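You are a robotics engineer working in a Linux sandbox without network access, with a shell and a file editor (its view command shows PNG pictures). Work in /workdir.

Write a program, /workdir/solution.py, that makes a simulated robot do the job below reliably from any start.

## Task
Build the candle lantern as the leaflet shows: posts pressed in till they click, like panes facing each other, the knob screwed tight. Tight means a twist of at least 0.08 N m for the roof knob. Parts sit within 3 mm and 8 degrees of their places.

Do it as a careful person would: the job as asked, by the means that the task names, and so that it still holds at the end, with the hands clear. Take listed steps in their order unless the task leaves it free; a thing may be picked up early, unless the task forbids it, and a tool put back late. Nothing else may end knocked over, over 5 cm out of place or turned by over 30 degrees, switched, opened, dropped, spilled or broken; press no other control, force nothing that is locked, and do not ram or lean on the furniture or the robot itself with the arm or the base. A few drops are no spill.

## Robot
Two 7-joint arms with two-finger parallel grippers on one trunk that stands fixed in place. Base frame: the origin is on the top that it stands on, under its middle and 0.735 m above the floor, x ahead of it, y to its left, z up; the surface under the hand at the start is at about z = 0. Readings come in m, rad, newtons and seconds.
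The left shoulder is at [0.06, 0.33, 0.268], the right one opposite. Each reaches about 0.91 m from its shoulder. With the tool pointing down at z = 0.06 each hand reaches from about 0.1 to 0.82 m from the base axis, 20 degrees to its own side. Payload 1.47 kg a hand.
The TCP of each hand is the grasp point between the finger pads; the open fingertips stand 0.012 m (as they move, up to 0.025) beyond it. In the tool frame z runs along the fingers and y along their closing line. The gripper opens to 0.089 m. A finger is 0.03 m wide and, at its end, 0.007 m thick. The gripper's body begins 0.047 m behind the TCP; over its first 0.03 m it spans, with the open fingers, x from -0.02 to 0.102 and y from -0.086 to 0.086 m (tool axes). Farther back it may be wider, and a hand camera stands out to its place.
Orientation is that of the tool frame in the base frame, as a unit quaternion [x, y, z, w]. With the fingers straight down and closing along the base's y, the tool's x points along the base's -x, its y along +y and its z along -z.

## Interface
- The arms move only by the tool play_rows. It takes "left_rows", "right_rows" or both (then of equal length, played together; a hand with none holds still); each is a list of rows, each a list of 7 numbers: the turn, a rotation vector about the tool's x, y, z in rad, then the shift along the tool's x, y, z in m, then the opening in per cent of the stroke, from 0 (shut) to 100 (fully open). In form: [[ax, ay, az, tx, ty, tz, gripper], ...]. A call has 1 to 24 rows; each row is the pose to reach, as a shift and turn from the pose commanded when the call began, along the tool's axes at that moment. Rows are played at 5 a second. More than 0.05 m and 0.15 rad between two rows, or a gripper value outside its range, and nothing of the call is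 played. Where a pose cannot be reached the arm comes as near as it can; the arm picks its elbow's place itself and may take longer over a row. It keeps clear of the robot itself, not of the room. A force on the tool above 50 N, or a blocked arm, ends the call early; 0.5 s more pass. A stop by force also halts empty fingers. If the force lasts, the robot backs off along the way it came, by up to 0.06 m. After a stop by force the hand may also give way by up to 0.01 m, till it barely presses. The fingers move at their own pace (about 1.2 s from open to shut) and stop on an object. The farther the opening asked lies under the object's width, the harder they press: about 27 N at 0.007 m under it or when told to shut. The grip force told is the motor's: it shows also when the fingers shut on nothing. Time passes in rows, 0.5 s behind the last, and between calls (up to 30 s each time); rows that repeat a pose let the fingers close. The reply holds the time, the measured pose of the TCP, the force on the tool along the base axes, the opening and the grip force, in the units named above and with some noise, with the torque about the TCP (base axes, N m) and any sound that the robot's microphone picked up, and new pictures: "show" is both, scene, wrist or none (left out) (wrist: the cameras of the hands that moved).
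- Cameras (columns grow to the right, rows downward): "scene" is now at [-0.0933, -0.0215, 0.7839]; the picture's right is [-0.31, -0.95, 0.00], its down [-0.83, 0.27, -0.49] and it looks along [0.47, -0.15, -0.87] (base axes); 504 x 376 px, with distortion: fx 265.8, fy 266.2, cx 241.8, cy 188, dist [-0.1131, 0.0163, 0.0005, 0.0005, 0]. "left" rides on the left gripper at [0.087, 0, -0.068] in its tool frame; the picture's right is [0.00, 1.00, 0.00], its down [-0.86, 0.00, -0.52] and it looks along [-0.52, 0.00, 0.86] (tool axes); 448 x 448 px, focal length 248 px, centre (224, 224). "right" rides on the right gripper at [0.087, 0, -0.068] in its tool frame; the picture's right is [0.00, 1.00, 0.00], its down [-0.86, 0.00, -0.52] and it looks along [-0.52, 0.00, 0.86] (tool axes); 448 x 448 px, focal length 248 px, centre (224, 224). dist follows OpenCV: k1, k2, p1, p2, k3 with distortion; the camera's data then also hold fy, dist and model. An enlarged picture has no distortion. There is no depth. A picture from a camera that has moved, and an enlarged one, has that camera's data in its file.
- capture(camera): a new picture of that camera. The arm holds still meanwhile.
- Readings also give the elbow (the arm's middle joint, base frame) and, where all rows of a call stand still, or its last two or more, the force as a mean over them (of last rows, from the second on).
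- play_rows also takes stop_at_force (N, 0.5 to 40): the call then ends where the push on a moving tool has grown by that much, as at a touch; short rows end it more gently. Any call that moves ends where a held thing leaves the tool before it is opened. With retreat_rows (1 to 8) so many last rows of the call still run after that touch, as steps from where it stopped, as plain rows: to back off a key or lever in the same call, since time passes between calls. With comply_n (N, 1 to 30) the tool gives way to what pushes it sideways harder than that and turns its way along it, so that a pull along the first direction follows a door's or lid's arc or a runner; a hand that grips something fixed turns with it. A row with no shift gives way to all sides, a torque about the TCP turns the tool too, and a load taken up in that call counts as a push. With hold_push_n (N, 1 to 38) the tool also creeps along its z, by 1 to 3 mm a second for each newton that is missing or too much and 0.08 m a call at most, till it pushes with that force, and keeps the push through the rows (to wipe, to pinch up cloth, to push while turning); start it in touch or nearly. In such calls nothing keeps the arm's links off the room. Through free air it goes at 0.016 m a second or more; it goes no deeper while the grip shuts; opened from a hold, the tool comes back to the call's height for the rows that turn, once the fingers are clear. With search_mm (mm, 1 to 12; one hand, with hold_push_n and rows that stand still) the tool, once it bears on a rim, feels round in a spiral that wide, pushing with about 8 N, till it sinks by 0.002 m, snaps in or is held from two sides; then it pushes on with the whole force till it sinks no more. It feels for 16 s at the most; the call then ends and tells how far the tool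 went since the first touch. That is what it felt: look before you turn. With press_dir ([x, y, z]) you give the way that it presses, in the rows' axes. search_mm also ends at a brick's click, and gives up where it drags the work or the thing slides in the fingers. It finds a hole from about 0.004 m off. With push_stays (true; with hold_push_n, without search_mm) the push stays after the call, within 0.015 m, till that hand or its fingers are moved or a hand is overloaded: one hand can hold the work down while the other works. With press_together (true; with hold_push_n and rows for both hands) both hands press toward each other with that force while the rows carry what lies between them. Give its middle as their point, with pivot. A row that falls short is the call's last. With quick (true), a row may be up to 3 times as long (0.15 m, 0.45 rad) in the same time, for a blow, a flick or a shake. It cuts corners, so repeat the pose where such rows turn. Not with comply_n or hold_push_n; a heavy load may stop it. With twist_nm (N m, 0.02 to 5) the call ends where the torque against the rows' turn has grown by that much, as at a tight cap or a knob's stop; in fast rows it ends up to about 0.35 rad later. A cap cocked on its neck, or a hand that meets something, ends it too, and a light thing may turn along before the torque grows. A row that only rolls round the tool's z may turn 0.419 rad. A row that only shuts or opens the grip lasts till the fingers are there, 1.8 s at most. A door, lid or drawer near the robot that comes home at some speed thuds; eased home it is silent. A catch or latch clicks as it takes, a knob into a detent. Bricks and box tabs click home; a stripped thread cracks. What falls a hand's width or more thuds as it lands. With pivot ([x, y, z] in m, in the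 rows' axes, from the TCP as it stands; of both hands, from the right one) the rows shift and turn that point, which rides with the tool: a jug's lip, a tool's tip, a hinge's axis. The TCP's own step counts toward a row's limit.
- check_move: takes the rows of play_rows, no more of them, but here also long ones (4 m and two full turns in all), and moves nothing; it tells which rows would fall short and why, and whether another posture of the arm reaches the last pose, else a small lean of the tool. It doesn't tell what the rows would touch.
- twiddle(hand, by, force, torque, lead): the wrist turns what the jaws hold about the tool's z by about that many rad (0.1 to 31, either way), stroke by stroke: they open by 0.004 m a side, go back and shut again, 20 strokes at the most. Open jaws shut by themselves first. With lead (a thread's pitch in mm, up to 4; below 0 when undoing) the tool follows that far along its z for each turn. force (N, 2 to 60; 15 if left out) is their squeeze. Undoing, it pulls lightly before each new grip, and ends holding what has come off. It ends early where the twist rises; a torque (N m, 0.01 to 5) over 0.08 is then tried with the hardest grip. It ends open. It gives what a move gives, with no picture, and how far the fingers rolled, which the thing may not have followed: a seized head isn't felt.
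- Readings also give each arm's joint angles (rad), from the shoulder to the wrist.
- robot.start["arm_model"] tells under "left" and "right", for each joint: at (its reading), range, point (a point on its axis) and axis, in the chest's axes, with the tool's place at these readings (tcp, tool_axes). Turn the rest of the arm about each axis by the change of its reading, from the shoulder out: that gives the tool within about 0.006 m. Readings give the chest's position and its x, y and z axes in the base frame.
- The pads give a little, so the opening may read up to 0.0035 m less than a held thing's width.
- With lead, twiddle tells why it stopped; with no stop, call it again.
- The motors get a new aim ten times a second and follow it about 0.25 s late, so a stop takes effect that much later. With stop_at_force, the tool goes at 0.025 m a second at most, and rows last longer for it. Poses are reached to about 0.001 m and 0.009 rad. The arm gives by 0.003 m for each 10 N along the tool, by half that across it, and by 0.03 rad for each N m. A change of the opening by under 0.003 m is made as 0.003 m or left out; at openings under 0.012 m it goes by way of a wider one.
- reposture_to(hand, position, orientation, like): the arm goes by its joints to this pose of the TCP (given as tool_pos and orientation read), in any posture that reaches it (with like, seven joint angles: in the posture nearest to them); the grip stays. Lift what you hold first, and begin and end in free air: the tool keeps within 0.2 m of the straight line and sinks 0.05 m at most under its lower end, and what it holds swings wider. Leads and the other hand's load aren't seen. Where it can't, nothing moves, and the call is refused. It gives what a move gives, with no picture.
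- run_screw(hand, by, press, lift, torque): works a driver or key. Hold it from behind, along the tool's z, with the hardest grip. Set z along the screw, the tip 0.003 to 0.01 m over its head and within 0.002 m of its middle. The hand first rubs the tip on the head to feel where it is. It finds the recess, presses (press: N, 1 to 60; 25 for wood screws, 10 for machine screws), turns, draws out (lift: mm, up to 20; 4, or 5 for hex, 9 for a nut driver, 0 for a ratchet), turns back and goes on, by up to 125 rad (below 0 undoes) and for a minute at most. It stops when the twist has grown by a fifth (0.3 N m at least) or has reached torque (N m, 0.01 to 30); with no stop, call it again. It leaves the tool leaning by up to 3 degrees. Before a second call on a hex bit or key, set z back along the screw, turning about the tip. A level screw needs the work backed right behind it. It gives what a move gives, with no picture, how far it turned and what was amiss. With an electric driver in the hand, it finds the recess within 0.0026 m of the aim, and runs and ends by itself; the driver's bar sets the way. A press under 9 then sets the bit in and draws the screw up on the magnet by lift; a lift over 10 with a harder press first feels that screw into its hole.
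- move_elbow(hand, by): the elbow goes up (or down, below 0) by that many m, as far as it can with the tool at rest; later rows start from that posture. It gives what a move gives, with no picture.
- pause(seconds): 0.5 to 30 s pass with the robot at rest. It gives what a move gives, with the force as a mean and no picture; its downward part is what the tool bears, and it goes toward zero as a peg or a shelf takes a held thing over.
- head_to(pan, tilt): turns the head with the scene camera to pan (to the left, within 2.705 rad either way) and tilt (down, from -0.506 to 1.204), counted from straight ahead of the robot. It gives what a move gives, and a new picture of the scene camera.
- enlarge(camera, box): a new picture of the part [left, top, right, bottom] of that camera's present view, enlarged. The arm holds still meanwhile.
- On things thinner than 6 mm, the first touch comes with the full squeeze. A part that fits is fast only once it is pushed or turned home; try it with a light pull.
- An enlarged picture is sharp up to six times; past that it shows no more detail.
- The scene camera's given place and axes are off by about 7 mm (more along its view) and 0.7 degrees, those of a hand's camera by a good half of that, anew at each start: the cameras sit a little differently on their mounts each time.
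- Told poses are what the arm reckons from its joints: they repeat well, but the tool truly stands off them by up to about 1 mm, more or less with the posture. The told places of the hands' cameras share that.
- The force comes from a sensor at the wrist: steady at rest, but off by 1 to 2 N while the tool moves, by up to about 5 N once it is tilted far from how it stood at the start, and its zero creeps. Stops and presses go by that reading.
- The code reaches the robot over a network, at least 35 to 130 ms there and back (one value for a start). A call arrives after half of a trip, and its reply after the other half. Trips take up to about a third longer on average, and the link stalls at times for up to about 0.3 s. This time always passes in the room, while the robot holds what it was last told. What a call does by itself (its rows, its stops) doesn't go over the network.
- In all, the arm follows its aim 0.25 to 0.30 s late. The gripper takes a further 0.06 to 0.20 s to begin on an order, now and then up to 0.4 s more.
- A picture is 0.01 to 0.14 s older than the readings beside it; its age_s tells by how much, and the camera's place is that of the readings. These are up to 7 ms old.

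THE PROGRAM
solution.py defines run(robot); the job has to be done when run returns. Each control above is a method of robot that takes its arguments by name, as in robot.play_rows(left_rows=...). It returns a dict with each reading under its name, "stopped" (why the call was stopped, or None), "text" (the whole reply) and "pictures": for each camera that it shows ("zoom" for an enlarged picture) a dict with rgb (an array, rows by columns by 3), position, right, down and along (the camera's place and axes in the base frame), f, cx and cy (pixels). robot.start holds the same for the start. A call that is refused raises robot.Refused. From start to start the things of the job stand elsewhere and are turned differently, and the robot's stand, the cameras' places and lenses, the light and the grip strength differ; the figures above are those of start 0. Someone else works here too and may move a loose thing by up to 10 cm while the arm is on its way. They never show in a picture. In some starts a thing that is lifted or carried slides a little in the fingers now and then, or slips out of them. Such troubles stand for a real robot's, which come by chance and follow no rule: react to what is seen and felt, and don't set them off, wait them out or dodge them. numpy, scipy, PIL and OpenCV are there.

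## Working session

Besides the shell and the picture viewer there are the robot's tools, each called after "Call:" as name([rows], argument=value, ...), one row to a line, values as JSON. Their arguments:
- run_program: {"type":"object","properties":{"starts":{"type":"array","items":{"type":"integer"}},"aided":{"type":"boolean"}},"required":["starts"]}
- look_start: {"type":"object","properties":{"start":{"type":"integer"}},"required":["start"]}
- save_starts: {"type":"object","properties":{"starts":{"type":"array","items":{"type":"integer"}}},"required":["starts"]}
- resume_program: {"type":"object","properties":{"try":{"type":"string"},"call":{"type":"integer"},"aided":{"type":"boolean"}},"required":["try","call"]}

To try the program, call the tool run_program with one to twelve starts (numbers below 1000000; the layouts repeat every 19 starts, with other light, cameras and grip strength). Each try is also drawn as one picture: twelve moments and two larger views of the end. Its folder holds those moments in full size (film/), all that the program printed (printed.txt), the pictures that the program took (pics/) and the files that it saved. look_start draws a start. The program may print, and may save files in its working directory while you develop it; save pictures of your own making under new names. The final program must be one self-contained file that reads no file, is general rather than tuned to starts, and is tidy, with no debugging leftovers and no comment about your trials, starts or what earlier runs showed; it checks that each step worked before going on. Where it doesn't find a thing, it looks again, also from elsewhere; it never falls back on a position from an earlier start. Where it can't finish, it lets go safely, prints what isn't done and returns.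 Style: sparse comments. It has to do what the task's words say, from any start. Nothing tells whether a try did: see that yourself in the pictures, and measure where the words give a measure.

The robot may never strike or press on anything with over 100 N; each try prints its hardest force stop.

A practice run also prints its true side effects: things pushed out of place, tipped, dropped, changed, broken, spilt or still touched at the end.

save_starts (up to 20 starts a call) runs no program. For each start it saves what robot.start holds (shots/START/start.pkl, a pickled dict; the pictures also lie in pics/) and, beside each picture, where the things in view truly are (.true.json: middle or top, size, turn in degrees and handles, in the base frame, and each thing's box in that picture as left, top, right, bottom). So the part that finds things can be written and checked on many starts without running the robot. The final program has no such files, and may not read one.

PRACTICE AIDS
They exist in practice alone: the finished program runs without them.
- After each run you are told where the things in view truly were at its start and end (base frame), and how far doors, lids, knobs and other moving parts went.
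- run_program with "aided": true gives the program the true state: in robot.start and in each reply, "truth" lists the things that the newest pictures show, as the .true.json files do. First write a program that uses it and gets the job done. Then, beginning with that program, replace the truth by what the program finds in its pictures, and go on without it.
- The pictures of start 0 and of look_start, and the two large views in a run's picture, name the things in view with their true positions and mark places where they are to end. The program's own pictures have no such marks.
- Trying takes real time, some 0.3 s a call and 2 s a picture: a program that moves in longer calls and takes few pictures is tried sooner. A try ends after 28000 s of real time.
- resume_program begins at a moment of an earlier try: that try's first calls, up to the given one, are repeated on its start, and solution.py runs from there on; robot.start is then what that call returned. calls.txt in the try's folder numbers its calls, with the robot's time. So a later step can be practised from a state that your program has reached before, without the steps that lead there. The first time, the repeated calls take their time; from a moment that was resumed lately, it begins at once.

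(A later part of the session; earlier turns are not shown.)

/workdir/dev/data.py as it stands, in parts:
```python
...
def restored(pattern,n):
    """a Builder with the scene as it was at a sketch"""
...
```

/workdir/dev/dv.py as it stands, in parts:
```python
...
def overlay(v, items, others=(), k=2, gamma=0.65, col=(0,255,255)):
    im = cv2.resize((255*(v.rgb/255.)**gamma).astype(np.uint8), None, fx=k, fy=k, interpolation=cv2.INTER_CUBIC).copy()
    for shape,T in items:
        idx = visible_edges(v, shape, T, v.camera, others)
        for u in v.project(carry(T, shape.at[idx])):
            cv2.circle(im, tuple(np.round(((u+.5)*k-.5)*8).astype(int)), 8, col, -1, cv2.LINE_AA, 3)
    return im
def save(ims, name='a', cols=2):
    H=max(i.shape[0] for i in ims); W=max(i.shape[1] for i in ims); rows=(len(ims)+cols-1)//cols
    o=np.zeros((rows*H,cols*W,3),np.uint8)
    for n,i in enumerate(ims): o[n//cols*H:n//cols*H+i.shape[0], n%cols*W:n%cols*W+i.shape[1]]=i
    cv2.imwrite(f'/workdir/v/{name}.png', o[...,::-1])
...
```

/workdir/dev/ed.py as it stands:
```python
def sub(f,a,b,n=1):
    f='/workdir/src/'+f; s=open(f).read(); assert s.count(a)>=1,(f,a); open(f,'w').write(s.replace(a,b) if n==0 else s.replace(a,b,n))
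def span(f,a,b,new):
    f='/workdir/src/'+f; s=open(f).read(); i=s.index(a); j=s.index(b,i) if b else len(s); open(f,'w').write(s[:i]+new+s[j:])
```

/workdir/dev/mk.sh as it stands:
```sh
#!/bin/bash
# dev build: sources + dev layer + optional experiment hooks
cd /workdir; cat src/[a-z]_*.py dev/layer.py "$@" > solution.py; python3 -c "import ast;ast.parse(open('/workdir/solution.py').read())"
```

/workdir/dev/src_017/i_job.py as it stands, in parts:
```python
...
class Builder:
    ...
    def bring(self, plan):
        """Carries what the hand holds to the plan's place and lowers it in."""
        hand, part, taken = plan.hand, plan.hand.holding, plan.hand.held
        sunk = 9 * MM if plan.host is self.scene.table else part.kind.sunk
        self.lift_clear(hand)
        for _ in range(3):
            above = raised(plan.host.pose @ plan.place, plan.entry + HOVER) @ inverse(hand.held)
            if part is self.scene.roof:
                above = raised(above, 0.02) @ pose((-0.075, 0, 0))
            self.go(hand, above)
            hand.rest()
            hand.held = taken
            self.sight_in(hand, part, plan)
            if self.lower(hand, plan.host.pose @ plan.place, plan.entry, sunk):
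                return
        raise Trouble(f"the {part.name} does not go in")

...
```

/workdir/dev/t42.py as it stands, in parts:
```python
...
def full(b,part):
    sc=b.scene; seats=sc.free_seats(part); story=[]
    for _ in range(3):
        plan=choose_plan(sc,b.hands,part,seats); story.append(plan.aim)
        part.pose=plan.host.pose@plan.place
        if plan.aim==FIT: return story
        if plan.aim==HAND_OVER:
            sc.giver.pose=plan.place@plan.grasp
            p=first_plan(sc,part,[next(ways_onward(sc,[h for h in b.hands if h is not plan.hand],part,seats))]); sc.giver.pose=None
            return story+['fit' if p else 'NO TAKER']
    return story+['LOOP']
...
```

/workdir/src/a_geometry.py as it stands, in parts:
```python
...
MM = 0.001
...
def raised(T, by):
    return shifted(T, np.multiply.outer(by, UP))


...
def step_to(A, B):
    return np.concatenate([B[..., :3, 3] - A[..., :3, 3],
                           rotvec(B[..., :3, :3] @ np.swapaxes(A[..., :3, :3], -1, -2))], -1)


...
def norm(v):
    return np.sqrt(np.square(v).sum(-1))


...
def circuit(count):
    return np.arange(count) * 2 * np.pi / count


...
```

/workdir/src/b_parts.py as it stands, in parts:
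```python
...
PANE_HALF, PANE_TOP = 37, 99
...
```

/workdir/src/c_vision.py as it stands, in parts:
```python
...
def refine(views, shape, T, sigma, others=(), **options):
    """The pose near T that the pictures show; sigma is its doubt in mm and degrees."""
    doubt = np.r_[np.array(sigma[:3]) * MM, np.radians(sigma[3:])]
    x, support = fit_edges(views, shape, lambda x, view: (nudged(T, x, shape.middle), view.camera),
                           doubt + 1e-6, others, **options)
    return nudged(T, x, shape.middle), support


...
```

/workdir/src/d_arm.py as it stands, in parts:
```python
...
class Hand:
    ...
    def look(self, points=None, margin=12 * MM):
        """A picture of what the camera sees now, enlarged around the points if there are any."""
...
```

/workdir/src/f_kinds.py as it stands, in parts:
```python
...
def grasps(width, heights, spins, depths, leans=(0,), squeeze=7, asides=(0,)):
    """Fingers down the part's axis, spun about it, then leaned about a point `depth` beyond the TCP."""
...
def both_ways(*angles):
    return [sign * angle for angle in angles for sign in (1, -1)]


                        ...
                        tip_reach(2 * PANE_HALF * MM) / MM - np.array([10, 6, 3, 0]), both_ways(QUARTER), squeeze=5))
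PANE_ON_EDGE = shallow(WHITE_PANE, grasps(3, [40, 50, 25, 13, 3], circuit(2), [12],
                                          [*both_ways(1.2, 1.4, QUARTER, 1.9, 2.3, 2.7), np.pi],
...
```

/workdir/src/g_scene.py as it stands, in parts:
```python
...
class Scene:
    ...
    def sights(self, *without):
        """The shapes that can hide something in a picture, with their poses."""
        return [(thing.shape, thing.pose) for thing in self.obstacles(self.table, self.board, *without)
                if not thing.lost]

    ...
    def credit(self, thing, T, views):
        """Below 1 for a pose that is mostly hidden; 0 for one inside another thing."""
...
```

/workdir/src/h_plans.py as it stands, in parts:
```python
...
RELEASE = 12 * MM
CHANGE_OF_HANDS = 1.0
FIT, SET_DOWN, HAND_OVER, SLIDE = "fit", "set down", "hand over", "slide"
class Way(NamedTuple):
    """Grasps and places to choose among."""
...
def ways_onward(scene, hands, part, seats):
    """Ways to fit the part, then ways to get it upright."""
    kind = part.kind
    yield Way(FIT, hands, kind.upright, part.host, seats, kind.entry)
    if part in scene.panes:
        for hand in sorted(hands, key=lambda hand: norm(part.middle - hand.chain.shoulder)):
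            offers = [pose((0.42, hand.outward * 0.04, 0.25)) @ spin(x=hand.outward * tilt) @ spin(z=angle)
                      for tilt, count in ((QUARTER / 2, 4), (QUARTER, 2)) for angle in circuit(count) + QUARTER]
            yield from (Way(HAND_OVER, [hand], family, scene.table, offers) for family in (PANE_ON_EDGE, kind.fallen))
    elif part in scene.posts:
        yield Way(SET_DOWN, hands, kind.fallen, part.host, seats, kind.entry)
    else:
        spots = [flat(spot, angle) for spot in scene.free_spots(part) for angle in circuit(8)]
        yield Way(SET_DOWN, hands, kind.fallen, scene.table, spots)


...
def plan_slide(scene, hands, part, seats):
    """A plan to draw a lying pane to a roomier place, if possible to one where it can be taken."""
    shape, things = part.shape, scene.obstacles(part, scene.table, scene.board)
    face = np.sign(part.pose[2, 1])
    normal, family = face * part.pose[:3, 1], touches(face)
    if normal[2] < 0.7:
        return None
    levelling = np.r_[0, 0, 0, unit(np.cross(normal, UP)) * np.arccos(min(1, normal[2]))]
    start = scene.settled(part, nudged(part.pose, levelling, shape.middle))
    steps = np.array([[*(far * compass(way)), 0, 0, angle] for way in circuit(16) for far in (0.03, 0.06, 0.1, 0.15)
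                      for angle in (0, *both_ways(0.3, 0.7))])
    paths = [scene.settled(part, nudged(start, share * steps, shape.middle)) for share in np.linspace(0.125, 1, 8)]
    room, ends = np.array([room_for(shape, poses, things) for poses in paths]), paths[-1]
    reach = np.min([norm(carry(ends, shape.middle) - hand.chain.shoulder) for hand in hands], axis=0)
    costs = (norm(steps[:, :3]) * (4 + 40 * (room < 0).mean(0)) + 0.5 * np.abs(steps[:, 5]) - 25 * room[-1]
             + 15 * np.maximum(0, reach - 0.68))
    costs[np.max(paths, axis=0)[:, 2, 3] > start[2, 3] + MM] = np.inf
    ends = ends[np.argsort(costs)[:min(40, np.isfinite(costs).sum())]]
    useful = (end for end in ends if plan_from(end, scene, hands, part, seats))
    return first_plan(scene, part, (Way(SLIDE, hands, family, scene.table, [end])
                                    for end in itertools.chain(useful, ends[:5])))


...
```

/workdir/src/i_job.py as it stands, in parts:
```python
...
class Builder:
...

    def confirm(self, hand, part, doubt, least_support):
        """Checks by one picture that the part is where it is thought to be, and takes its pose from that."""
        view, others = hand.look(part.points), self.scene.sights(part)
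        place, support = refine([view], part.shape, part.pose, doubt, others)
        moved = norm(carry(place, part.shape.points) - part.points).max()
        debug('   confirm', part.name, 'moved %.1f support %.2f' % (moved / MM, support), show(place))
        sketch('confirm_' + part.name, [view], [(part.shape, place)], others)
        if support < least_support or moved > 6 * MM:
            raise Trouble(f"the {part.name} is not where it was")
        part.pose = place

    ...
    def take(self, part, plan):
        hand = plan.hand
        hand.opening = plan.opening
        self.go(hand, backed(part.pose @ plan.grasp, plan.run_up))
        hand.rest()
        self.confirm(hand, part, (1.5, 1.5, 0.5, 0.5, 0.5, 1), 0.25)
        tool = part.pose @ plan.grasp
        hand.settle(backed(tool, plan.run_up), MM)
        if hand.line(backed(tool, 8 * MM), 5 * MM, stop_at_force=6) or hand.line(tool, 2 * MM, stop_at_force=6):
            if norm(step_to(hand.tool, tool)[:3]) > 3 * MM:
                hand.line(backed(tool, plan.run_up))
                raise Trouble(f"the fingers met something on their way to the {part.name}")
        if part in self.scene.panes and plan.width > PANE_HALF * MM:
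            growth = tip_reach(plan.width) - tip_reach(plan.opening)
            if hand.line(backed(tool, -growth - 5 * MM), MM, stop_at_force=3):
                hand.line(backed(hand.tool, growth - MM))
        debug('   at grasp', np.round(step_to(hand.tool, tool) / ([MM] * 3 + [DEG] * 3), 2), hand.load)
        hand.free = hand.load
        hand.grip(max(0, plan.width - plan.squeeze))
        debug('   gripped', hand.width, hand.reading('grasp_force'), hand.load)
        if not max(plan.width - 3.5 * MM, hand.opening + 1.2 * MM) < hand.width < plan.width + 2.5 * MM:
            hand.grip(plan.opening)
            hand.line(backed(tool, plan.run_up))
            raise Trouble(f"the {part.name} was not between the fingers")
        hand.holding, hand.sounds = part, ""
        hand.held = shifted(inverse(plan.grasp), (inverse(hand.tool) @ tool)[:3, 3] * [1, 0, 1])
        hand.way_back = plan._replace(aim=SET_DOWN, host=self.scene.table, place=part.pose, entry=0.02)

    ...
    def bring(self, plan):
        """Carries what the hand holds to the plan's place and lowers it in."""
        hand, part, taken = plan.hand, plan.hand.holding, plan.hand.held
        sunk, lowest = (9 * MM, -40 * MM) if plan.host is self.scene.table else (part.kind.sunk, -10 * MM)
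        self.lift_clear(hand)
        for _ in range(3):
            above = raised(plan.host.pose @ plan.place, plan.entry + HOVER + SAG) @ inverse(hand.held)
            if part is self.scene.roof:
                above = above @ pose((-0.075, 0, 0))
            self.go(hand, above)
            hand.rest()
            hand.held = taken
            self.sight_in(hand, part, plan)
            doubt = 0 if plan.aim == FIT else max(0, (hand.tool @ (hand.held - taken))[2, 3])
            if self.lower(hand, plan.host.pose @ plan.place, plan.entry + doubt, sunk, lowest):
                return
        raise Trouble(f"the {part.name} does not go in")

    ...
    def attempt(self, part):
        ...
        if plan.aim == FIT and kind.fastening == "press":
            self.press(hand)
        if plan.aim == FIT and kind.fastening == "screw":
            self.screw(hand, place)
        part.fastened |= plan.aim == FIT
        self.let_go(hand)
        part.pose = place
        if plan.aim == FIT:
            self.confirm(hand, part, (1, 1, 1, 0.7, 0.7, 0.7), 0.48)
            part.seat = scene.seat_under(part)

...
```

View /workdir/v/a.png

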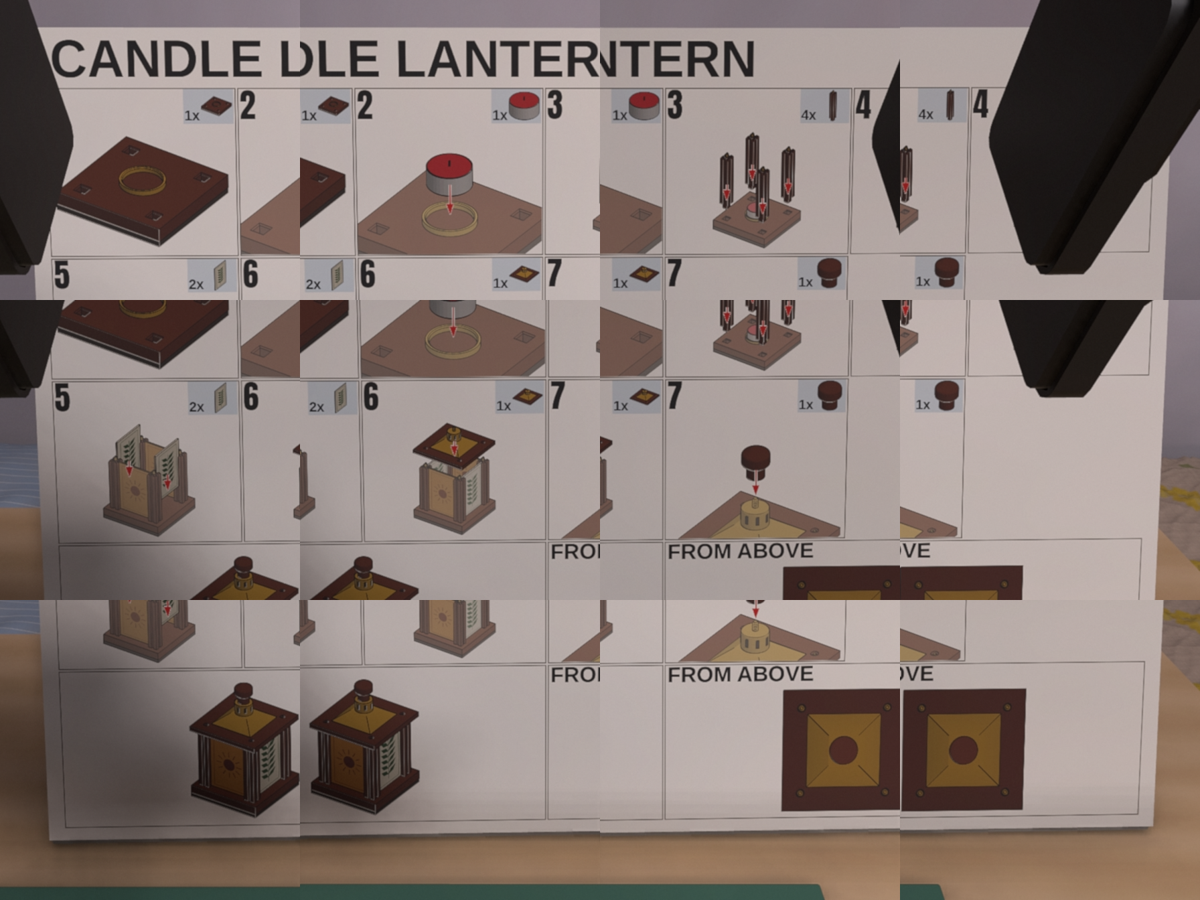

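```bash
cd /workdir/dev && cat > t52.py <<'E'
from data import *
ims=[]
for k in ('k038','k042','k050'):
    b,V,d=restored('031_start223/'+k,223); sc=b.scene
    part=min((p for p in sc.parts if p.seat is None),key=lambda p:norm((p.pose-d['poses'][0])[:3,3]))
    T,s=refine(V,part.shape,part.pose,(1.5,1.5,.5,.5,.5,1),sc.sights(part)); print(k,s,step_to(part.pose,T))
    ims.append(overlay(V[0],[(part.shape,T)],sc.sights(part),k=1))
save(ims,cols=3)
E
python3 t52.py; grep -n "" ../runs/031_start223/calls.txt | sed -n 520,575p | awk '{printf "%s %s; ", $2,substr($4,1,4)}'
```

```text
k038 0.0 [0. 0. 0. 0. 0. 0.]
k042 0.0 [0. 0. 0. 0. 0. 0.]
k050 0.0 [0. 0. 0. 0. 0. 0.]
1057.9 play; 1058.1 capt; 1061.0 play; 1062.0 play; 1062.2 capt; 1079.0 play; 1080.0 play; 1080.2 enla; 1085.6 play; 1088.7 play; 1089.8 play; 1090.0 enla; 1093.4 play; 1094.6 play; 1094.7 enla; 1099.7 play; 1100.8 play; 1101.0 enla; 1105.8 play; 1106.8 play; 1107.0 enla; 1110.8 play; 1112.6 repo; 1117.9 play; 1119.8 play; 1120.9 play; 1121.0 enla; 1126.5 play; 1130.0 play; 1131.1 play; 1131.2 capt; 1134.0 play; 1135.1 play; 1135.2 capt; 1138.1 play; 1139.2 play; 1139.4 capt; 1144.5 play; 1148.2 play; 1153.3 play; 1156.8 play; 1157.8 play; 1158.0 capt; 1159.3 play; 1161.5 repo; 1164.5 play; 1165.6 play; 1165.8 capt; 1168.7 play; 1169.7 play; 1169.8 capt; 1186.3 play; 1187.4 play; 1187.6 enla; 1191.9 play; 1193.0 play; 
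```

View /workdir/v/a.png

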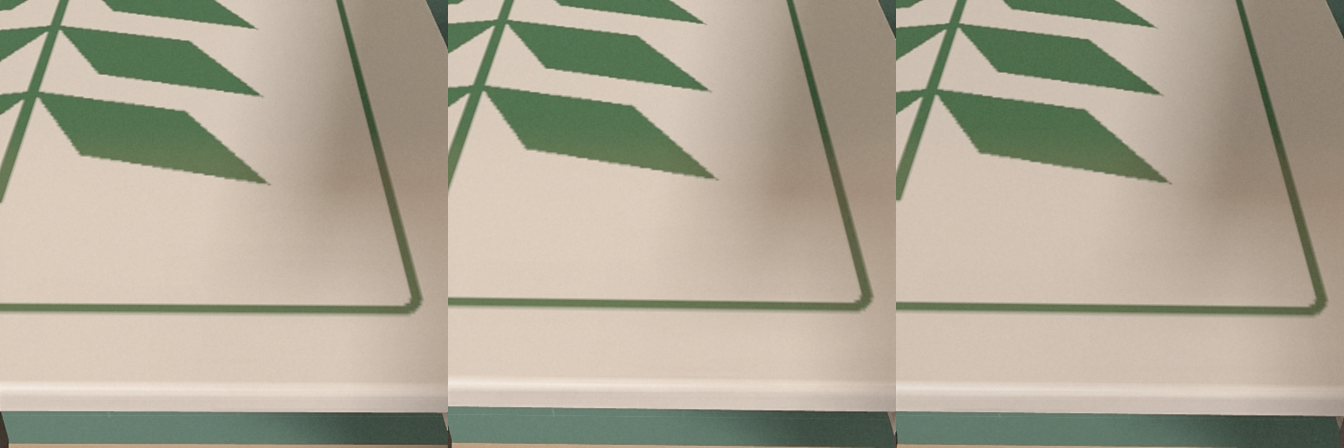

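```bash
cd /workdir/dev && python3 - <<'E'
from ed import *
sub('i_job.py','''    def confirm(self, hand, part, doubt, least_support):
        """Checks by one picture that the part is where it is thought to be, and takes its pose from that."""
        view, others = hand.look(part.points), self.scene.sights(part)
''','''    def confirm(self, view, part, doubt, least_support):
        """Checks by one picture that the part is where it is thought to be, and takes its pose from that."""
        others = self.scene.sights(part)
''')
sub('i_job.py','''        self.confirm(hand, part, (1.5, 1.5, 0.5, 0.5, 0.5, 1), 0.25)
''','''        view = hand.look(part.points)
        if self.scene.credit(part, part.pose, [view]) > 0.4:
            self.confirm(view, part, (1.5, 1.5, 0.5, 0.5, 0.5, 1), 0.25)
''')
sub('i_job.py','self.confirm(hand, part, (1, 1, 1,','self.confirm(hand.look(part.points), part, (1, 1, 1,')
sub('i_job.py','''        sunk, lowest = (9 * MM, -40 * MM) if plan.host is self.scene.table else (part.kind.sunk, -10 * MM)
''','''        sunk = 9 * MM if plan.host is self.scene.table else part.kind.sunk
        lowest = -10 * MM if plan.aim == FIT else -40 * MM
''')
sub('f_kinds.py','PANE_ON_EDGE =','''PANE_CORNERS = grasps(3, [PANE_TOP - 14], circuit(2), [12], [0, *both_ways(0.15, 0.3, 0.45)], asides=both_ways(28, 36))
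PANE_ON_EDGE =''')
sub('h_plans.py','''for family in (PANE_ON_EDGE, kind.fallen))
''','''for family in (PANE_ON_EDGE, kind.fallen))
        yield Way(SET_DOWN, hands, PANE_CORNERS, part.host, raised(seats, PART_WAY), kind.entry - PART_WAY)
''')
sub('h_plans.py','CHANGE_OF_HANDS =','PART_WAY = 45 * MM  # how far out of its seat a pane stays while fingers hold its corner\nCHANGE_OF_HANDS =')
sub('h_plans.py','np.linspace(0.125, 1, 8)]','np.linspace(0, 1, 9)]')
sub('h_plans.py','''    costs[np.max(paths, axis=0)[:, 2, 3] > start[2, 3] + MM] = np.inf
''','''    snagged = (room < np.minimum(np.maximum.accumulate(room) - MM / 2, 3 * MM)).any(0)
    costs[snagged | (np.max(paths, axis=0)[:, 2, 3] > start[2, 3] + MM)] = np.inf
''')
E
OMP_NUM_THREADS=1 python3 t44.py "031_start221,k047,white pane" "031_start221,k062,white pane" "031_start225,k044,orange pane" "029_start210,k033,white pane" "028_start201,k033,white pane" "028_start202,k040,white pane" "028_start209,k028,orange pane" "028_start208,k029,orange pane"; (OMP_NUM_THREADS=1 python3 t42.py 1 60 & OMP_NUM_THREADS=1 python3 t42.py 2 60; wait)
```

```text
031_start221 k047 white pane [ 0.734 -0.04   0.021] > slide left 4.6 lean 34 [ 0.704 -0.04   0.011] tilt 90 > hand over right 6.2 lean 0 [ 0.42  -0.005  0.285] tilt 45 3 s
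031_start221 k062 white pane [ 0.787 -0.023  0.011] > slide right 7.1 lean 45 [ 0.858 -0.094  0.01 ] tilt 89 > slide right 5.6 lean 45 [ 0.752 -0.2    0.011] tilt 89 > hand over right 6.2 lean 0 [ 0.42  -0.005  0.285] tilt 45 7 s
031_start225 k044 orange pane [0.65  0.055 0.056] > set down right 2.7 lean 20 [ 0.46  -0.072  0.124] tilt 0 > fit left 0.2 lean 0 [ 0.46  -0.072  0.079] tilt 0 3 s
029_start210 k033 white pane [ 0.71  -0.043  0.02 ] > slide right 4.1 lean 8 [ 0.654 -0.02   0.011] tilt 90 > hand over right 8.9 lean 0 [ 0.42  -0.005  0.285] tilt 45 3 s
028_start201 k033 white pane [0.734 0.079 0.021] > slide left 5.2 lean 11 [0.713 0.1   0.011] tilt 90 > hand over left 6.4 lean 0 [0.42  0.005 0.285] tilt 45 3 s
028_start202 k040 white pane [ 0.838 -0.143  0.009] > slide right 6.5 lean 37 [ 0.699 -0.201  0.011] tilt 89 > hand over right 5.9 lean 0 [ 0.42  -0.005  0.285] tilt 45 1 s
028_start209 k028 orange pane [ 0.772 -0.018  0.02 ] > slide right 9.3 lean 29 [ 0.712 -0.018  0.011] tilt 90 > hand over right 6.9 lean 0 [ 0.42  -0.005  0.285] tilt 45 6 s
028_start208 k029 orange pane [ 0.829 -0.053  0.011] > slide right 13.4 lean 35 [ 0.808 -0.031  0.011] tilt 90 > slide right 11.4 lean 22 [ 0.658 -0.031  0.011] tilt 89 > hand over right 8.6 lean 0 [ 0.42  -0.005  0.285] tilt 45 12 sTraceback (most recent call last):
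  File "/workdir/dev/t42.py", line 23, in <module>
    try: s=' > '.join(full(b,part))
                      ~~~~^^^^^^^^
  File "/workdir/dev/t42.py", line 12, in full
    p=first_plan(sc,part,[next(ways_onward(sc,[h for h in b.hands if h is not plan.hand],part,seats))]); sc.giver.pose=None
  File "<string>", line 1253, in first_plan
  File "<string>", line 1223, in best_plan
  File "<string>", line 1208, in effort
  File "<string>", line 806, in room_for_arm
  File "<string>", line 800, in room_for
  File "<string>", line 229, in gap
AttributeError: 'NoneType' object has no attribute 'distance'
Traceback (most recent call last):
  File "/workdir/dev/t42.py", line 23, in <module>
    try: s=' > '.join(full(b,part))
                      ~~~~^^^^^^^^
  File "/workdir/dev/t42.py", line 12, in full
    p=first_plan(sc,part,[next(ways_onward(sc,[h for h in b.hands if h is not plan.hand],part,seats))]); sc.giver.pose=None
  File "<string>", line 1253, in first_plan
  File "<string>", line 1223, in best_plan
  File "<string>", line 1208, in effort
  File "<string>", line 806, in room_for_arm
  File "<string>", line 800, in room_for
  File "<string>", line 229, in gap
AttributeError: 'NoneType' object has no attribute 'distance'
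```

```bash
cd /workdir/dev && sed -i 's/sc.giver.pose=plan.place@plan.grasp/sc.giver.pose=plan.place@plan.grasp; sc.giver.shape=gripper(plan.width)/' t42.py && python3 - <<'E'
from ed import *
sub('h_plans.py','both_ways(0.3, 0.7))])','both_ways(0.3, 0.7))])')
E
(OMP_NUM_THREADS=1 python3 t42.py 1 80 & OMP_NUM_THREADS=1 python3 t42.py 2 80; wait)
```

```text
{'hand over > fit': 59, 'slide > slide > hand over > fit': 3, 'slide > hand over > fit': 14, 'slide > slide > slide > LOOP': 3, 'NONE': 1} 188
slide > slide > slide > LOOP [(0.866, -0.037), (0.79, -0.025), (0.86, -0.047)]
NONE [(0.878, -0.018)]
{'hand over > fit': 53, 'slide > hand over > fit': 10, 'slide > slide > slide > LOOP': 9, 'slide > slide > hand over > fit': 8} 327
slide > slide > slide > LOOP [(0.83, 0.048), (0.826, 0.004), (0.839, 0.003), (0.828, 0.009), (0.876, 0.039), (0.838, 0.022), (0.835, -0.048), (0.83, -0.03), (0.8, -0.009)]
```

```bash
cd /workdir && rm -rf dev/src_032 && cp -r src dev/src_032 && dev/mk.sh dev/hook_drop.py
```

```text
(no output)
```

Call:
run_program(starts=[221,223,225,229,230,231,232,233,234,235], aided=true)

```text
start 221: the program ran to its end; ended at 1687 s after 814 calls; force stops 0; side effects: none; picture: runs/033_start221/film.png
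truly, at the start (base frame, m): red candle middle [0.335, -0.05, 0.018], turned 0.0 degrees; orange lantern pane middle [0.62, -0.092, 0.059], turned 0.0 degrees; orange lantern pane middle [0.735, 0.038, 0.059], turned 0.0 degrees; white lantern pane middle [0.735, -0.092, 0.059], turned 0.0 degrees; white lantern pane middle [0.62, 0.038, 0.059], turned 0.0 degrees; lantern roof middle [0.2, -0.08, 0.035], turned 0.0 degrees; lantern post middle [0.16, 0.055, 0.071], turned 0.0 degrees; lantern post middle [0.22, 0.055, 0.071], turned 0.0 degrees; lantern post middle [0.28, 0.055, 0.071], turned 0.0 degrees; lantern post middle [0.34, 0.055, 0.071], turned 0.0 degrees; roof knob middle [0.139, 0.106, 0.025], turned -52.0 degrees; lantern base middle [0.46, -0.03, 0.022], turned 0.0 degrees; green work board middle [0.46, -0.02, 0.014], turned 0.0 degrees; lantern leaflet middle [0.775, 0.25, 0.133], turned -1.0 degrees
truly, at the end (base frame, m): orange lantern pane middle [0.461, -0.072, 0.079], turned 0.0 degrees; white lantern pane middle [0.419, -0.029, 0.079], turned 90.0 degrees; lantern roof middle [0.46, -0.03, 0.155], turned 1.0 degrees; lantern post middle [0.418, -0.072, 0.077], turned -90.0 degrees; lantern post middle [0.502, -0.072, 0.077], turned -180.0 degrees; lantern post middle [0.418, 0.012, 0.077], turned 0.0 degrees; roof knob middle [0.46, -0.03, 0.187], turned -68.0 degrees
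post:3; white pane:3; knob:5
The lantern is built.

start 223: the program ran to its end; ended at 1786 s after 837 calls; force stops 0; side effects: none; picture: runs/033_start223/film.png
truly, at the start (base frame, m): red candle middle [0.335, -0.05, 0.018], turned 0.0 degrees; orange lantern pane middle [0.62, -0.092, 0.059], turned 0.0 degrees; orange lantern pane middle [0.735, 0.038, 0.059], turned 0.0 degrees; white lantern pane middle [0.735, -0.092, 0.059], turned 0.0 degrees; white lantern pane middle [0.62, 0.038, 0.059], turned 0.0 degrees; lantern roof middle [0.2, -0.08, 0.035], turned 0.0 degrees; lantern post middle [0.16, 0.055, 0.071], turned 0.0 degrees; lantern post middle [0.22, 0.055, 0.071], turned 0.0 degrees; lantern post middle [0.28, 0.055, 0.071], turned 0.0 degrees; lantern post middle [0.34, 0.055, 0.071], turned 0.0 degrees; roof knob middle [0.331, 0.213, 0.016], turned -116.0 degrees; lantern base middle [0.46, -0.03, 0.022], turned 0.0 degrees; green work board middle [0.46, -0.02, 0.014], turned 0.0 degrees
truly, at the end (base frame, m): orange lantern pane middle [0.461, -0.072, 0.079], turned 0.0 degrees; white lantern pane middle [0.418, -0.03, 0.079], turned 90.0 degrees; lantern roof middle [0.46, -0.03, 0.155], turned 1.0 degrees; lantern post middle [0.418, -0.072, 0.077], turned 91.0 degrees; lantern post middle [0.418, 0.012, 0.077], turned 0.0 degrees; lantern post middle [0.502, -0.072, 0.077], turned 1.0 degrees; roof knob middle [0.46, -0.03, 0.187], turned 35.0 degrees
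post:2; post:2; orange pane:2; white pane:2; white pane:2; knob:4
The lantern is built.

start 225: the program ran to its end; ended at 1737 s after 979 calls; force stops 0; side effects: none; picture: runs/033_start225/film.png
truly, at the start (base frame, m): red candle middle [0.381, 0.185, 0.009], turned 98.0 degrees; orange lantern pane middle [0.62, -0.092, 0.059], turned 0.0 degrees; orange lantern pane middle [0.735, 0.038, 0.059], turned 0.0 degrees; white lantern pane middle [0.735, -0.092, 0.059], turned 0.0 degrees; white lantern pane middle [0.62, 0.038, 0.059], turned 0.0 degrees; lantern roof middle [0.2, -0.08, 0.035], turned 0.0 degrees; lantern post middle [0.16, 0.055, 0.071], turned 0.0 degrees; lantern post middle [0.22, 0.055, 0.071], turned 0.0 degrees; lantern post middle [0.28, 0.055, 0.071], turned 0.0 degrees; lantern post middle [0.34, 0.055, 0.071], turned 0.0 degrees; roof knob middle [0.325, -0.13, 0.025], turned 0.0 degrees; lantern base middle [0.46, -0.03, 0.022], turned 0.0 degrees; green work board middle [0.46, -0.02, 0.014], turned 0.0 degrees
truly, at the end (base frame, m): orange lantern pane middle [0.418, -0.029, 0.079], turned 90.0 degrees; white lantern pane middle [0.461, -0.071, 0.079], turned 180.0 degrees; lantern roof middle [0.461, -0.03, 0.155], turned 1.0 degrees; lantern post middle [0.419, -0.072, 0.077], turned 0.0 degrees; lantern post middle [0.419, 0.012, 0.077], turned 0.0 degrees; lantern post middle [0.503, -0.072, 0.077], turned 0.0 degrees; roof knob middle [0.461, -0.03, 0.187], turned 6.0 degrees
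orange pane:3; white pane:2; white pane:3; knob:2
The lantern is built.

start 229: the program ran to its end; ended at 1943 s after 994 calls; force stops 0; side effects: none; picture: runs/033_start229/film.png
truly, at the start (base frame, m): red candle middle [0.207, 0.115, 0.018], turned -81.0 degrees; orange lantern pane middle [0.62, -0.092, 0.059], turned 0.0 degrees; orange lantern pane middle [0.735, 0.038, 0.059], turned 0.0 degrees; white lantern pane middle [0.735, -0.092, 0.059], turned 0.0 degrees; white lantern pane middle [0.62, 0.038, 0.059], turned 0.0 degrees; lantern roof middle [0.2, -0.08, 0.035], turned 0.0 degrees; lantern post middle [0.16, 0.055, 0.071], turned 0.0 degrees; lantern post middle [0.22, 0.055, 0.071], turned 0.0 degrees; lantern post middle [0.28, 0.055, 0.071], turned 0.0 degrees; lantern post middle [0.34, 0.055, 0.071], turned 0.0 degrees; roof knob middle [0.359, 0.186, 0.016], turned -4.0 degrees; lantern base middle [0.46, -0.03, 0.022], turned 0.0 degrees; green work board middle [0.46, -0.02, 0.014], turned 0.0 degrees
truly, at the end (base frame, m): orange lantern pane middle [0.418, -0.031, 0.079], turned -90.0 degrees; white lantern pane middle [0.461, -0.073, 0.079], turned 0.0 degrees; lantern roof middle [0.461, -0.031, 0.155], turned 1.0 degrees; lantern post middle [0.419, 0.011, 0.077], turned 0.0 degrees; lantern post middle [0.419, -0.073, 0.077], turned 0.0 degrees; lantern post middle [0.503, -0.073, 0.077], turned 0.0 degrees; roof knob middle [0.461, -0.031, 0.187], turned 72.0 degrees
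post:2; post:2; orange pane:2; white pane:2; white pane:2; knob:6
The lantern is built.

start 230: the program ran to its end; ended at 1454 s after 753 calls; force stops 0; side effects: none; picture: runs/033_start230/film.png
truly, at the start (base frame, m): red candle middle [0.414, 0.107, 0.018], turned 86.0 degrees; orange lantern pane middle [0.62, -0.092, 0.059], turned 0.0 degrees; orange lantern pane middle [0.735, 0.038, 0.059], turned 0.0 degrees; white lantern pane middle [0.735, -0.092, 0.059], turned 0.0 degrees; white lantern pane middle [0.62, 0.038, 0.059], turned 0.0 degrees; lantern roof middle [0.2, -0.08, 0.035], turned 0.0 degrees; lantern post middle [0.16, 0.055, 0.071], turned 0.0 degrees; lantern post middle [0.22, 0.055, 0.071], turned 0.0 degrees; lantern post middle [0.28, 0.055, 0.071], turned 0.0 degrees; lantern post middle [0.34, 0.055, 0.071], turned 0.0 degrees; roof knob middle [0.368, 0.222, 0.016], turned -75.0 degrees; lantern base middle [0.46, -0.03, 0.022], turned 0.0 degrees; green work board middle [0.46, -0.02, 0.014], turned 0.0 degrees; lantern leaflet middle [0.807, 0.269, 0.133], turned 3.0 degrees
truly, at the end (base frame, m): orange lantern pane middle [0.461, -0.072, 0.079], turned 0.0 degrees; white lantern pane middle [0.418, -0.03, 0.079], turned 90.0 degrees; lantern roof middle [0.461, -0.031, 0.155], turned 1.0 degrees; lantern post middle [0.418, 0.011, 0.077], turned 90.0 degrees; lantern post middle [0.418, -0.073, 0.077], turned 0.0 degrees; lantern post middle [0.502, -0.073, 0.077], turned 0.0 degrees; roof knob middle [0.461, -0.031, 0.187], turned -162.0 degrees
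white pane:5; knob:4
The lantern is built.

start 231: the program ran to its end; ended at 1452 s after 687 calls; force stops 0; side effects: none; picture: runs/033_start231/film.png
truly, at the start (base frame, m): red candle middle [0.229, 0.196, 0.009], turned -53.0 degrees; orange lantern pane middle [0.62, -0.092, 0.059], turned 0.0 degrees; orange lantern pane middle [0.735, 0.038, 0.059], turned 0.0 degrees; white lantern pane middle [0.735, -0.092, 0.059], turned 0.0 degrees; white lantern pane middle [0.62, 0.038, 0.059], turned 0.0 degrees; lantern roof middle [0.2, -0.08, 0.035], turned 0.0 degrees; lantern post middle [0.16, 0.055, 0.071], turned 0.0 degrees; lantern post middle [0.22, 0.055, 0.071], turned 0.0 degrees; lantern post middle [0.28, 0.055, 0.071], turned 0.0 degrees; lantern post middle [0.34, 0.055, 0.071], turned 0.0 degrees; roof knob middle [0.325, -0.13, 0.025], turned 0.0 degrees; lantern base middle [0.46, -0.03, 0.022], turned 0.0 degrees; green work board middle [0.46, -0.02, 0.014], turned 0.0 degrees; lantern leaflet middle [0.818, 0.253, 0.133], turned 1.0 degrees
truly, at the end (base frame, m): red candle middle [0.461, -0.03, 0.038], turned -90.0 degrees; orange lantern pane middle [0.461, -0.073, 0.079], turned 0.0 degrees; orange lantern pane middle [0.66, -0.022, 0.011], turned -59.0 degrees; white lantern pane middle [0.736, -0.093, 0.058], turned 0.0 degrees; white lantern pane middle [0.621, 0.037, 0.058], turned 0.0 degrees; lantern roof middle [0.201, -0.08, 0.035], turned 0.0 degrees; lantern post middle [0.419, -0.072, 0.077], turned 91.0 degrees; lantern post middle [0.419, 0.012, 0.077], turned 0.0 degrees; lantern post middle [0.503, -0.072, 0.077], turned 90.0 degrees; lantern post middle [0.503, 0.012, 0.077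], turned 0.0 degrees; roof knob middle [0.326, -0.13, 0.025], turned 0.0 degrees
post:2; post:2; post:2; orange pane:8 FAILED
Stopped: the orange pane could not be fitted.
Not done: orange pane, white pane, white pane, roof, knob.

start 232: the program ran to its end; ended at 1388 s after 673 calls; force stops 0; side effects: none; picture: runs/033_start232/film.png
truly, at the start (base frame, m): red candle middle [0.179, 0.125, 0.018], turned 57.0 degrees; orange lantern pane middle [0.62, -0.092, 0.059], turned 0.0 degrees; white lantern pane middle [0.735, -0.092, 0.059], turned 0.0 degrees; white lantern pane middle [0.62, 0.038, 0.059], turned 0.0 degrees; lantern roof middle [0.2, -0.08, 0.035], turned 0.0 degrees; lantern post middle [0.16, 0.055, 0.071], turned 0.0 degrees; lantern post middle [0.22, 0.055, 0.071], turned 0.0 degrees; lantern post middle [0.28, 0.055, 0.071], turned 0.0 degrees; lantern post middle [0.34, 0.055, 0.071], turned 0.0 degrees; roof knob middle [0.325, -0.13, 0.025], turned 0.0 degrees; lantern base middle [0.46, -0.03, 0.022], turned 0.0 degrees; green work board middle [0.46, -0.02, 0.014], turned 0.0 degrees; lantern leaflet middle [0.837, 0.26, 0.133], turned -1.0 degrees
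truly, at the end (base frame, m): red candle middle [0.459, -0.031, 0.038], turned -72.0 degrees; orange lantern pane middle [0.501, -0.03, 0.079], turned -90.0 degrees; orange lantern pane middle [0.417, -0.03, 0.079], turned -91.0 degrees; white lantern pane middle [0.46, 0.011, 0.079], turned -1.0 degrees; white lantern pane middle [0.459, -0.072, 0.079], turned 0.0 degrees; lantern roof middle [0.459, -0.031, 0.155], turned 1.0 degrees; lantern post middle [0.417, -0.072, 0.077], turned 0.0 degrees; lantern post middle [0.501, -0.073, 0.077], turned 90.0 degrees; lantern post middle [0.502, 0.011, 0.077], turned -1.0 degrees; lantern post middle [0.418, 0.012, 0.077], turned 0.0 degrees; roof knob middle [0.459, -0.031, 0.187], turned 4.0 degrees
candle:2; post:2; post:2; orange pane:2
The lantern is built.

start 233: the program ran to its end; ended at 1743 s after 759 calls; force stops 0; side effects: none; picture: runs/033_start233/film.png
truly, at the start (base frame, m): red candle middle [0.395, 0.108, 0.018], turned -1.0 degrees; orange lantern pane middle [0.62, -0.092, 0.059], turned 0.0 degrees; orange lantern pane middle [0.735, 0.038, 0.059], turned 0.0 degrees; white lantern pane middle [0.735, -0.092, 0.059], turned 0.0 degrees; white lantern pane middle [0.62, 0.038, 0.059], turned 0.0 degrees; lantern roof middle [0.2, -0.08, 0.035], turned 0.0 degrees; lantern post middle [0.16, 0.055, 0.071], turned 0.0 degrees; lantern post middle [0.22, 0.055, 0.071], turned 0.0 degrees; lantern post middle [0.28, 0.055, 0.071], turned 0.0 degrees; lantern post middle [0.34, 0.055, 0.071], turned 0.0 degrees; roof knob middle [0.325, -0.13, 0.025], turned 0.0 degrees; lantern base middle [0.46, -0.03, 0.022], turned 0.0 degrees; green work board middle [0.46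, -0.02, 0.014], turned 0.0 degrees
truly, at the end (base frame, m): red candle middle [0.46, -0.03, 0.038], turned -22.0 degrees; orange lantern pane middle [0.502, -0.03, 0.079], turned -90.0 degrees; orange lantern pane middle [0.786, 0.153, 0.03], turned -90.0 degrees; white lantern pane middle [0.735, -0.092, 0.059], turned 0.0 degrees; white lantern pane middle [0.62, 0.038, 0.059], turned 0.0 degrees; lantern roof middle [0.2, -0.08, 0.035], turned 0.0 degrees; lantern post middle [0.418, -0.072, 0.077], turned 89.0 degrees; lantern post middle [0.502, 0.012, 0.077], turned -90.0 degrees; lantern post middle [0.502, -0.072, 0.077], turned 90.0 degrees; lantern post middle [0.418, 0.012, 0.077], turned 0.0 degrees; roof knob middle [0.325, -0.13, 0.025], turned 0.0 degrees
post:2; post:2; post:4; orange pane:2; orange pane:8 FAILED
Stopped: the orange pane could not be fitted.
Not done: orange pane, white pane, white pane, roof, knob.

start 234: the program ran to its end; ended at 2210 s after 1055 calls; force stops 0; side effects: none; picture: runs/033_start234/film.png
truly, at the start (base frame, m): red candle middle [0.418, 0.247, 0.009], turned 97.0 degrees; orange lantern pane middle [0.62, -0.092, 0.059], turned 0.0 degrees; orange lantern pane middle [0.735, 0.038, 0.059], turned 0.0 degrees; white lantern pane middle [0.735, -0.092, 0.059], turned 0.0 degrees; white lantern pane middle [0.62, 0.038, 0.059], turned 0.0 degrees; lantern roof middle [0.2, -0.08, 0.035], turned 0.0 degrees; lantern post middle [0.16, 0.055, 0.071], turned 0.0 degrees; lantern post middle [0.22, 0.055, 0.071], turned 0.0 degrees; lantern post middle [0.28, 0.055, 0.071], turned 0.0 degrees; lantern post middle [0.34, 0.055, 0.071], turned 0.0 degrees; roof knob middle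 [0.325, -0.13, 0.025], turned 0.0 degrees; lantern base middle [0.46, -0.03, 0.022], turned 0.0 degrees; green work board middle [0.46, -0.02, 0.014], turned 0.0 degrees
truly, at the end (base frame, m): orange lantern pane middle [0.417, -0.029, 0.079], turned -90.0 degrees; white lantern pane middle [0.46, -0.071, 0.079], turned 0.0 degrees; lantern roof middle [0.46, -0.029, 0.155], turned 1.0 degrees; lantern post middle [0.418, 0.013, 0.077], turned 0.0 degrees; lantern post middle [0.417, -0.071, 0.077], turned 0.0 degrees; lantern post middle [0.501, -0.072, 0.077], turned 0.0 degrees; roof knob middle [0.46, -0.029, 0.187], turned 50.0 degrees
post:5; post:3; post:2; orange pane:2; orange pane:2; white pane:2; knob:5
The lantern is built.

start 235: the program ran to its end; ended at 1309 s after 637 calls; force stops 0; side effects: none; picture: runs/033_start235/film.png
truly, at the start (base frame, m): red candle middle [0.257, 0.142, 0.014], turned -175.0 degrees; orange lantern pane middle [0.62, -0.092, 0.059], turned 0.0 degrees; orange lantern pane middle [0.735, 0.038, 0.059], turned 0.0 degrees; white lantern pane middle [0.735, -0.092, 0.059], turned 0.0 degrees; white lantern pane middle [0.62, 0.038, 0.059], turned 0.0 degrees; lantern roof middle [0.2, -0.08, 0.035], turned 0.0 degrees; lantern post middle [0.16, 0.055, 0.071], turned 0.0 degrees; lantern post middle [0.22, 0.055, 0.071], turned 0.0 degrees; lantern post middle [0.28, 0.055, 0.071], turned 0.0 degrees; lantern post middle [0.34, 0.055, 0.071], turned 0.0 degrees; roof knob middle [0.325, -0.13, 0.025], turned 0.0 degrees; lantern base middle [0.46, -0.03, 0.022], turned 0.0 degrees; green work board middle [0.46, -0.02, 0.014], turned 0.0 degrees; lantern leaflet middle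 [0.758, 0.26, 0.133], turned 4.0 degrees
truly, at the end (base frame, m): red candle middle [0.459, -0.03, 0.038], turned 121.0 degrees; orange lantern pane middle [0.459, 0.012, 0.079], turned 0.0 degrees; orange lantern pane middle [0.764, 0.1, 0.011], turned -89.0 degrees; white lantern pane middle [0.735, -0.093, 0.058], turned 0.0 degrees; white lantern pane middle [0.619, 0.043, 0.058], turned 0.0 degrees; lantern roof middle [0.199, -0.08, 0.035], turned 0.0 degrees; lantern post middle [0.501, 0.012, 0.077], turned -90.0 degrees; lantern post middle [0.501, -0.072, 0.077], turned -90.0 degrees; lantern post middle [0.417, 0.012, 0.077], turned 0.0 degrees; lantern post middle [0.417, -0.072, 0.077], turned 0.0 degrees; roof knob middle [0.325, -0.13, 0.025], turned 0.0 degrees
orange pane:8 FAILED
Stopped: the orange pane could not be fitted.
Not done: orange pane, white pane, white pane, roof, knob.
```

```bash
cd /workdir && cp dev/final_026.py solution.py && ls . dev src && wc -l src/* && cat dev/final.sh dev/mk.sh
```

```text
.:
dev
pics
runs
shots
solution.py
src
start0
v

dev:
M1.npy
b1.py
bench.py
cal.pkl
cal2.pkl
cases.pkl
col.pkl
data.py
dv.py
e1.py
e2.py
e3.py
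e4.py
e5.py
e6.py
e7.py
e8.py
ed.py
final.sh
final_016.py
final_026.py
hands.py
hook_drop.py
hook_resume.py
kin.py
layer.py
leafrect.py
lg.sh
lg2.sh
lib0.py
mk.sh
mock.py
mont.py
ov.py
pfit.py
rect.py
res.py
src_017
src_023
src_026
src_032
strip.py
sv0.pkl
sv1.pkl
sv11.pkl
sv13.pkl
sv15.pkl
sv17.pkl
sv18.pkl
sv7.pkl
sv8.pkl
t1.py
t10.py
t11.py
t12.py
t13.py
t14.py
t15.py
t16.py
t17.py
t18.py
t19.py
t2.py
t20.py
t21.py
t22.py
t23.py
t24.py
t25.py
t26.py
t27.py
t3.py
t30.py
t31.py
t32.py
t33.py
t34.py
t35.py
t36.py
t4.py
t40.py
t41.py
t42.py
t43.py
t44.py
t45.py
t46.py
t47.py
t48.py
t49.py
t5.py
t50.py
t51.py
t52.py
t6.py
t7.py
t8.py
t9.py

src:
a_geometry.py
b_parts.py
c_vision.py
d_arm.py
e_moves.py
f_kinds.py
g_scene.py
h_plans.py
i_job.py
  235 src/a_geometry.py
   92 src/b_parts.py
  278 src/c_vision.py
  166 src/d_arm.py
  121 src/e_moves.py
   96 src/f_kinds.py
  170 src/g_scene.py
  208 src/h_plans.py
  462 src/i_job.py
 1828 total
#!/bin/bash
# final build: the sources without the logging lines
cd /workdir; cat src/[a-z]_*.py | grep -vE '^\s*(debug|sketch|watch)\(' | python3 -c "
import sys,re,ast
s=sys.stdin.read().rstrip('\n')+'\n'
ast.parse(s)
open('solution.py','w').write(s)
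for i,l in enumerate(s.splitlines(),1):
    if len(l)>120: print('long',i,len(l))
    if re.search(r'debug|sketch|watch|_B\b|show\(|versus|truth',l): print('left',i,l)
names=re.findall(r'[A-Za-z_]\w*',s)
import collections; c=collections.Counter(names)
t=ast.parse(s)
for n in ast.walk(t):
    nm=n.name if isinstance(n,(ast.FunctionDef,ast.ClassDef)) else n.id if isinstance(n,ast.Name) and isinstance(n.ctx,ast.Store) else n.attr if isinstance(n,ast.Attribute) and isinstance(n.ctx,ast.Store) else None
    if nm and c[nm]==1 and nm!='run': print('unused',nm)
print(len(s.splitlines()),'lines')
"
#!/bin/bash
# dev build: sources + dev layer + optional experiment hooks
cd /workdir; cat src/[a-z]_*.py dev/layer.py "$@" > solution.py; python3 -c "import ast;ast.parse(open('/workdir/solution.py').read())"
```

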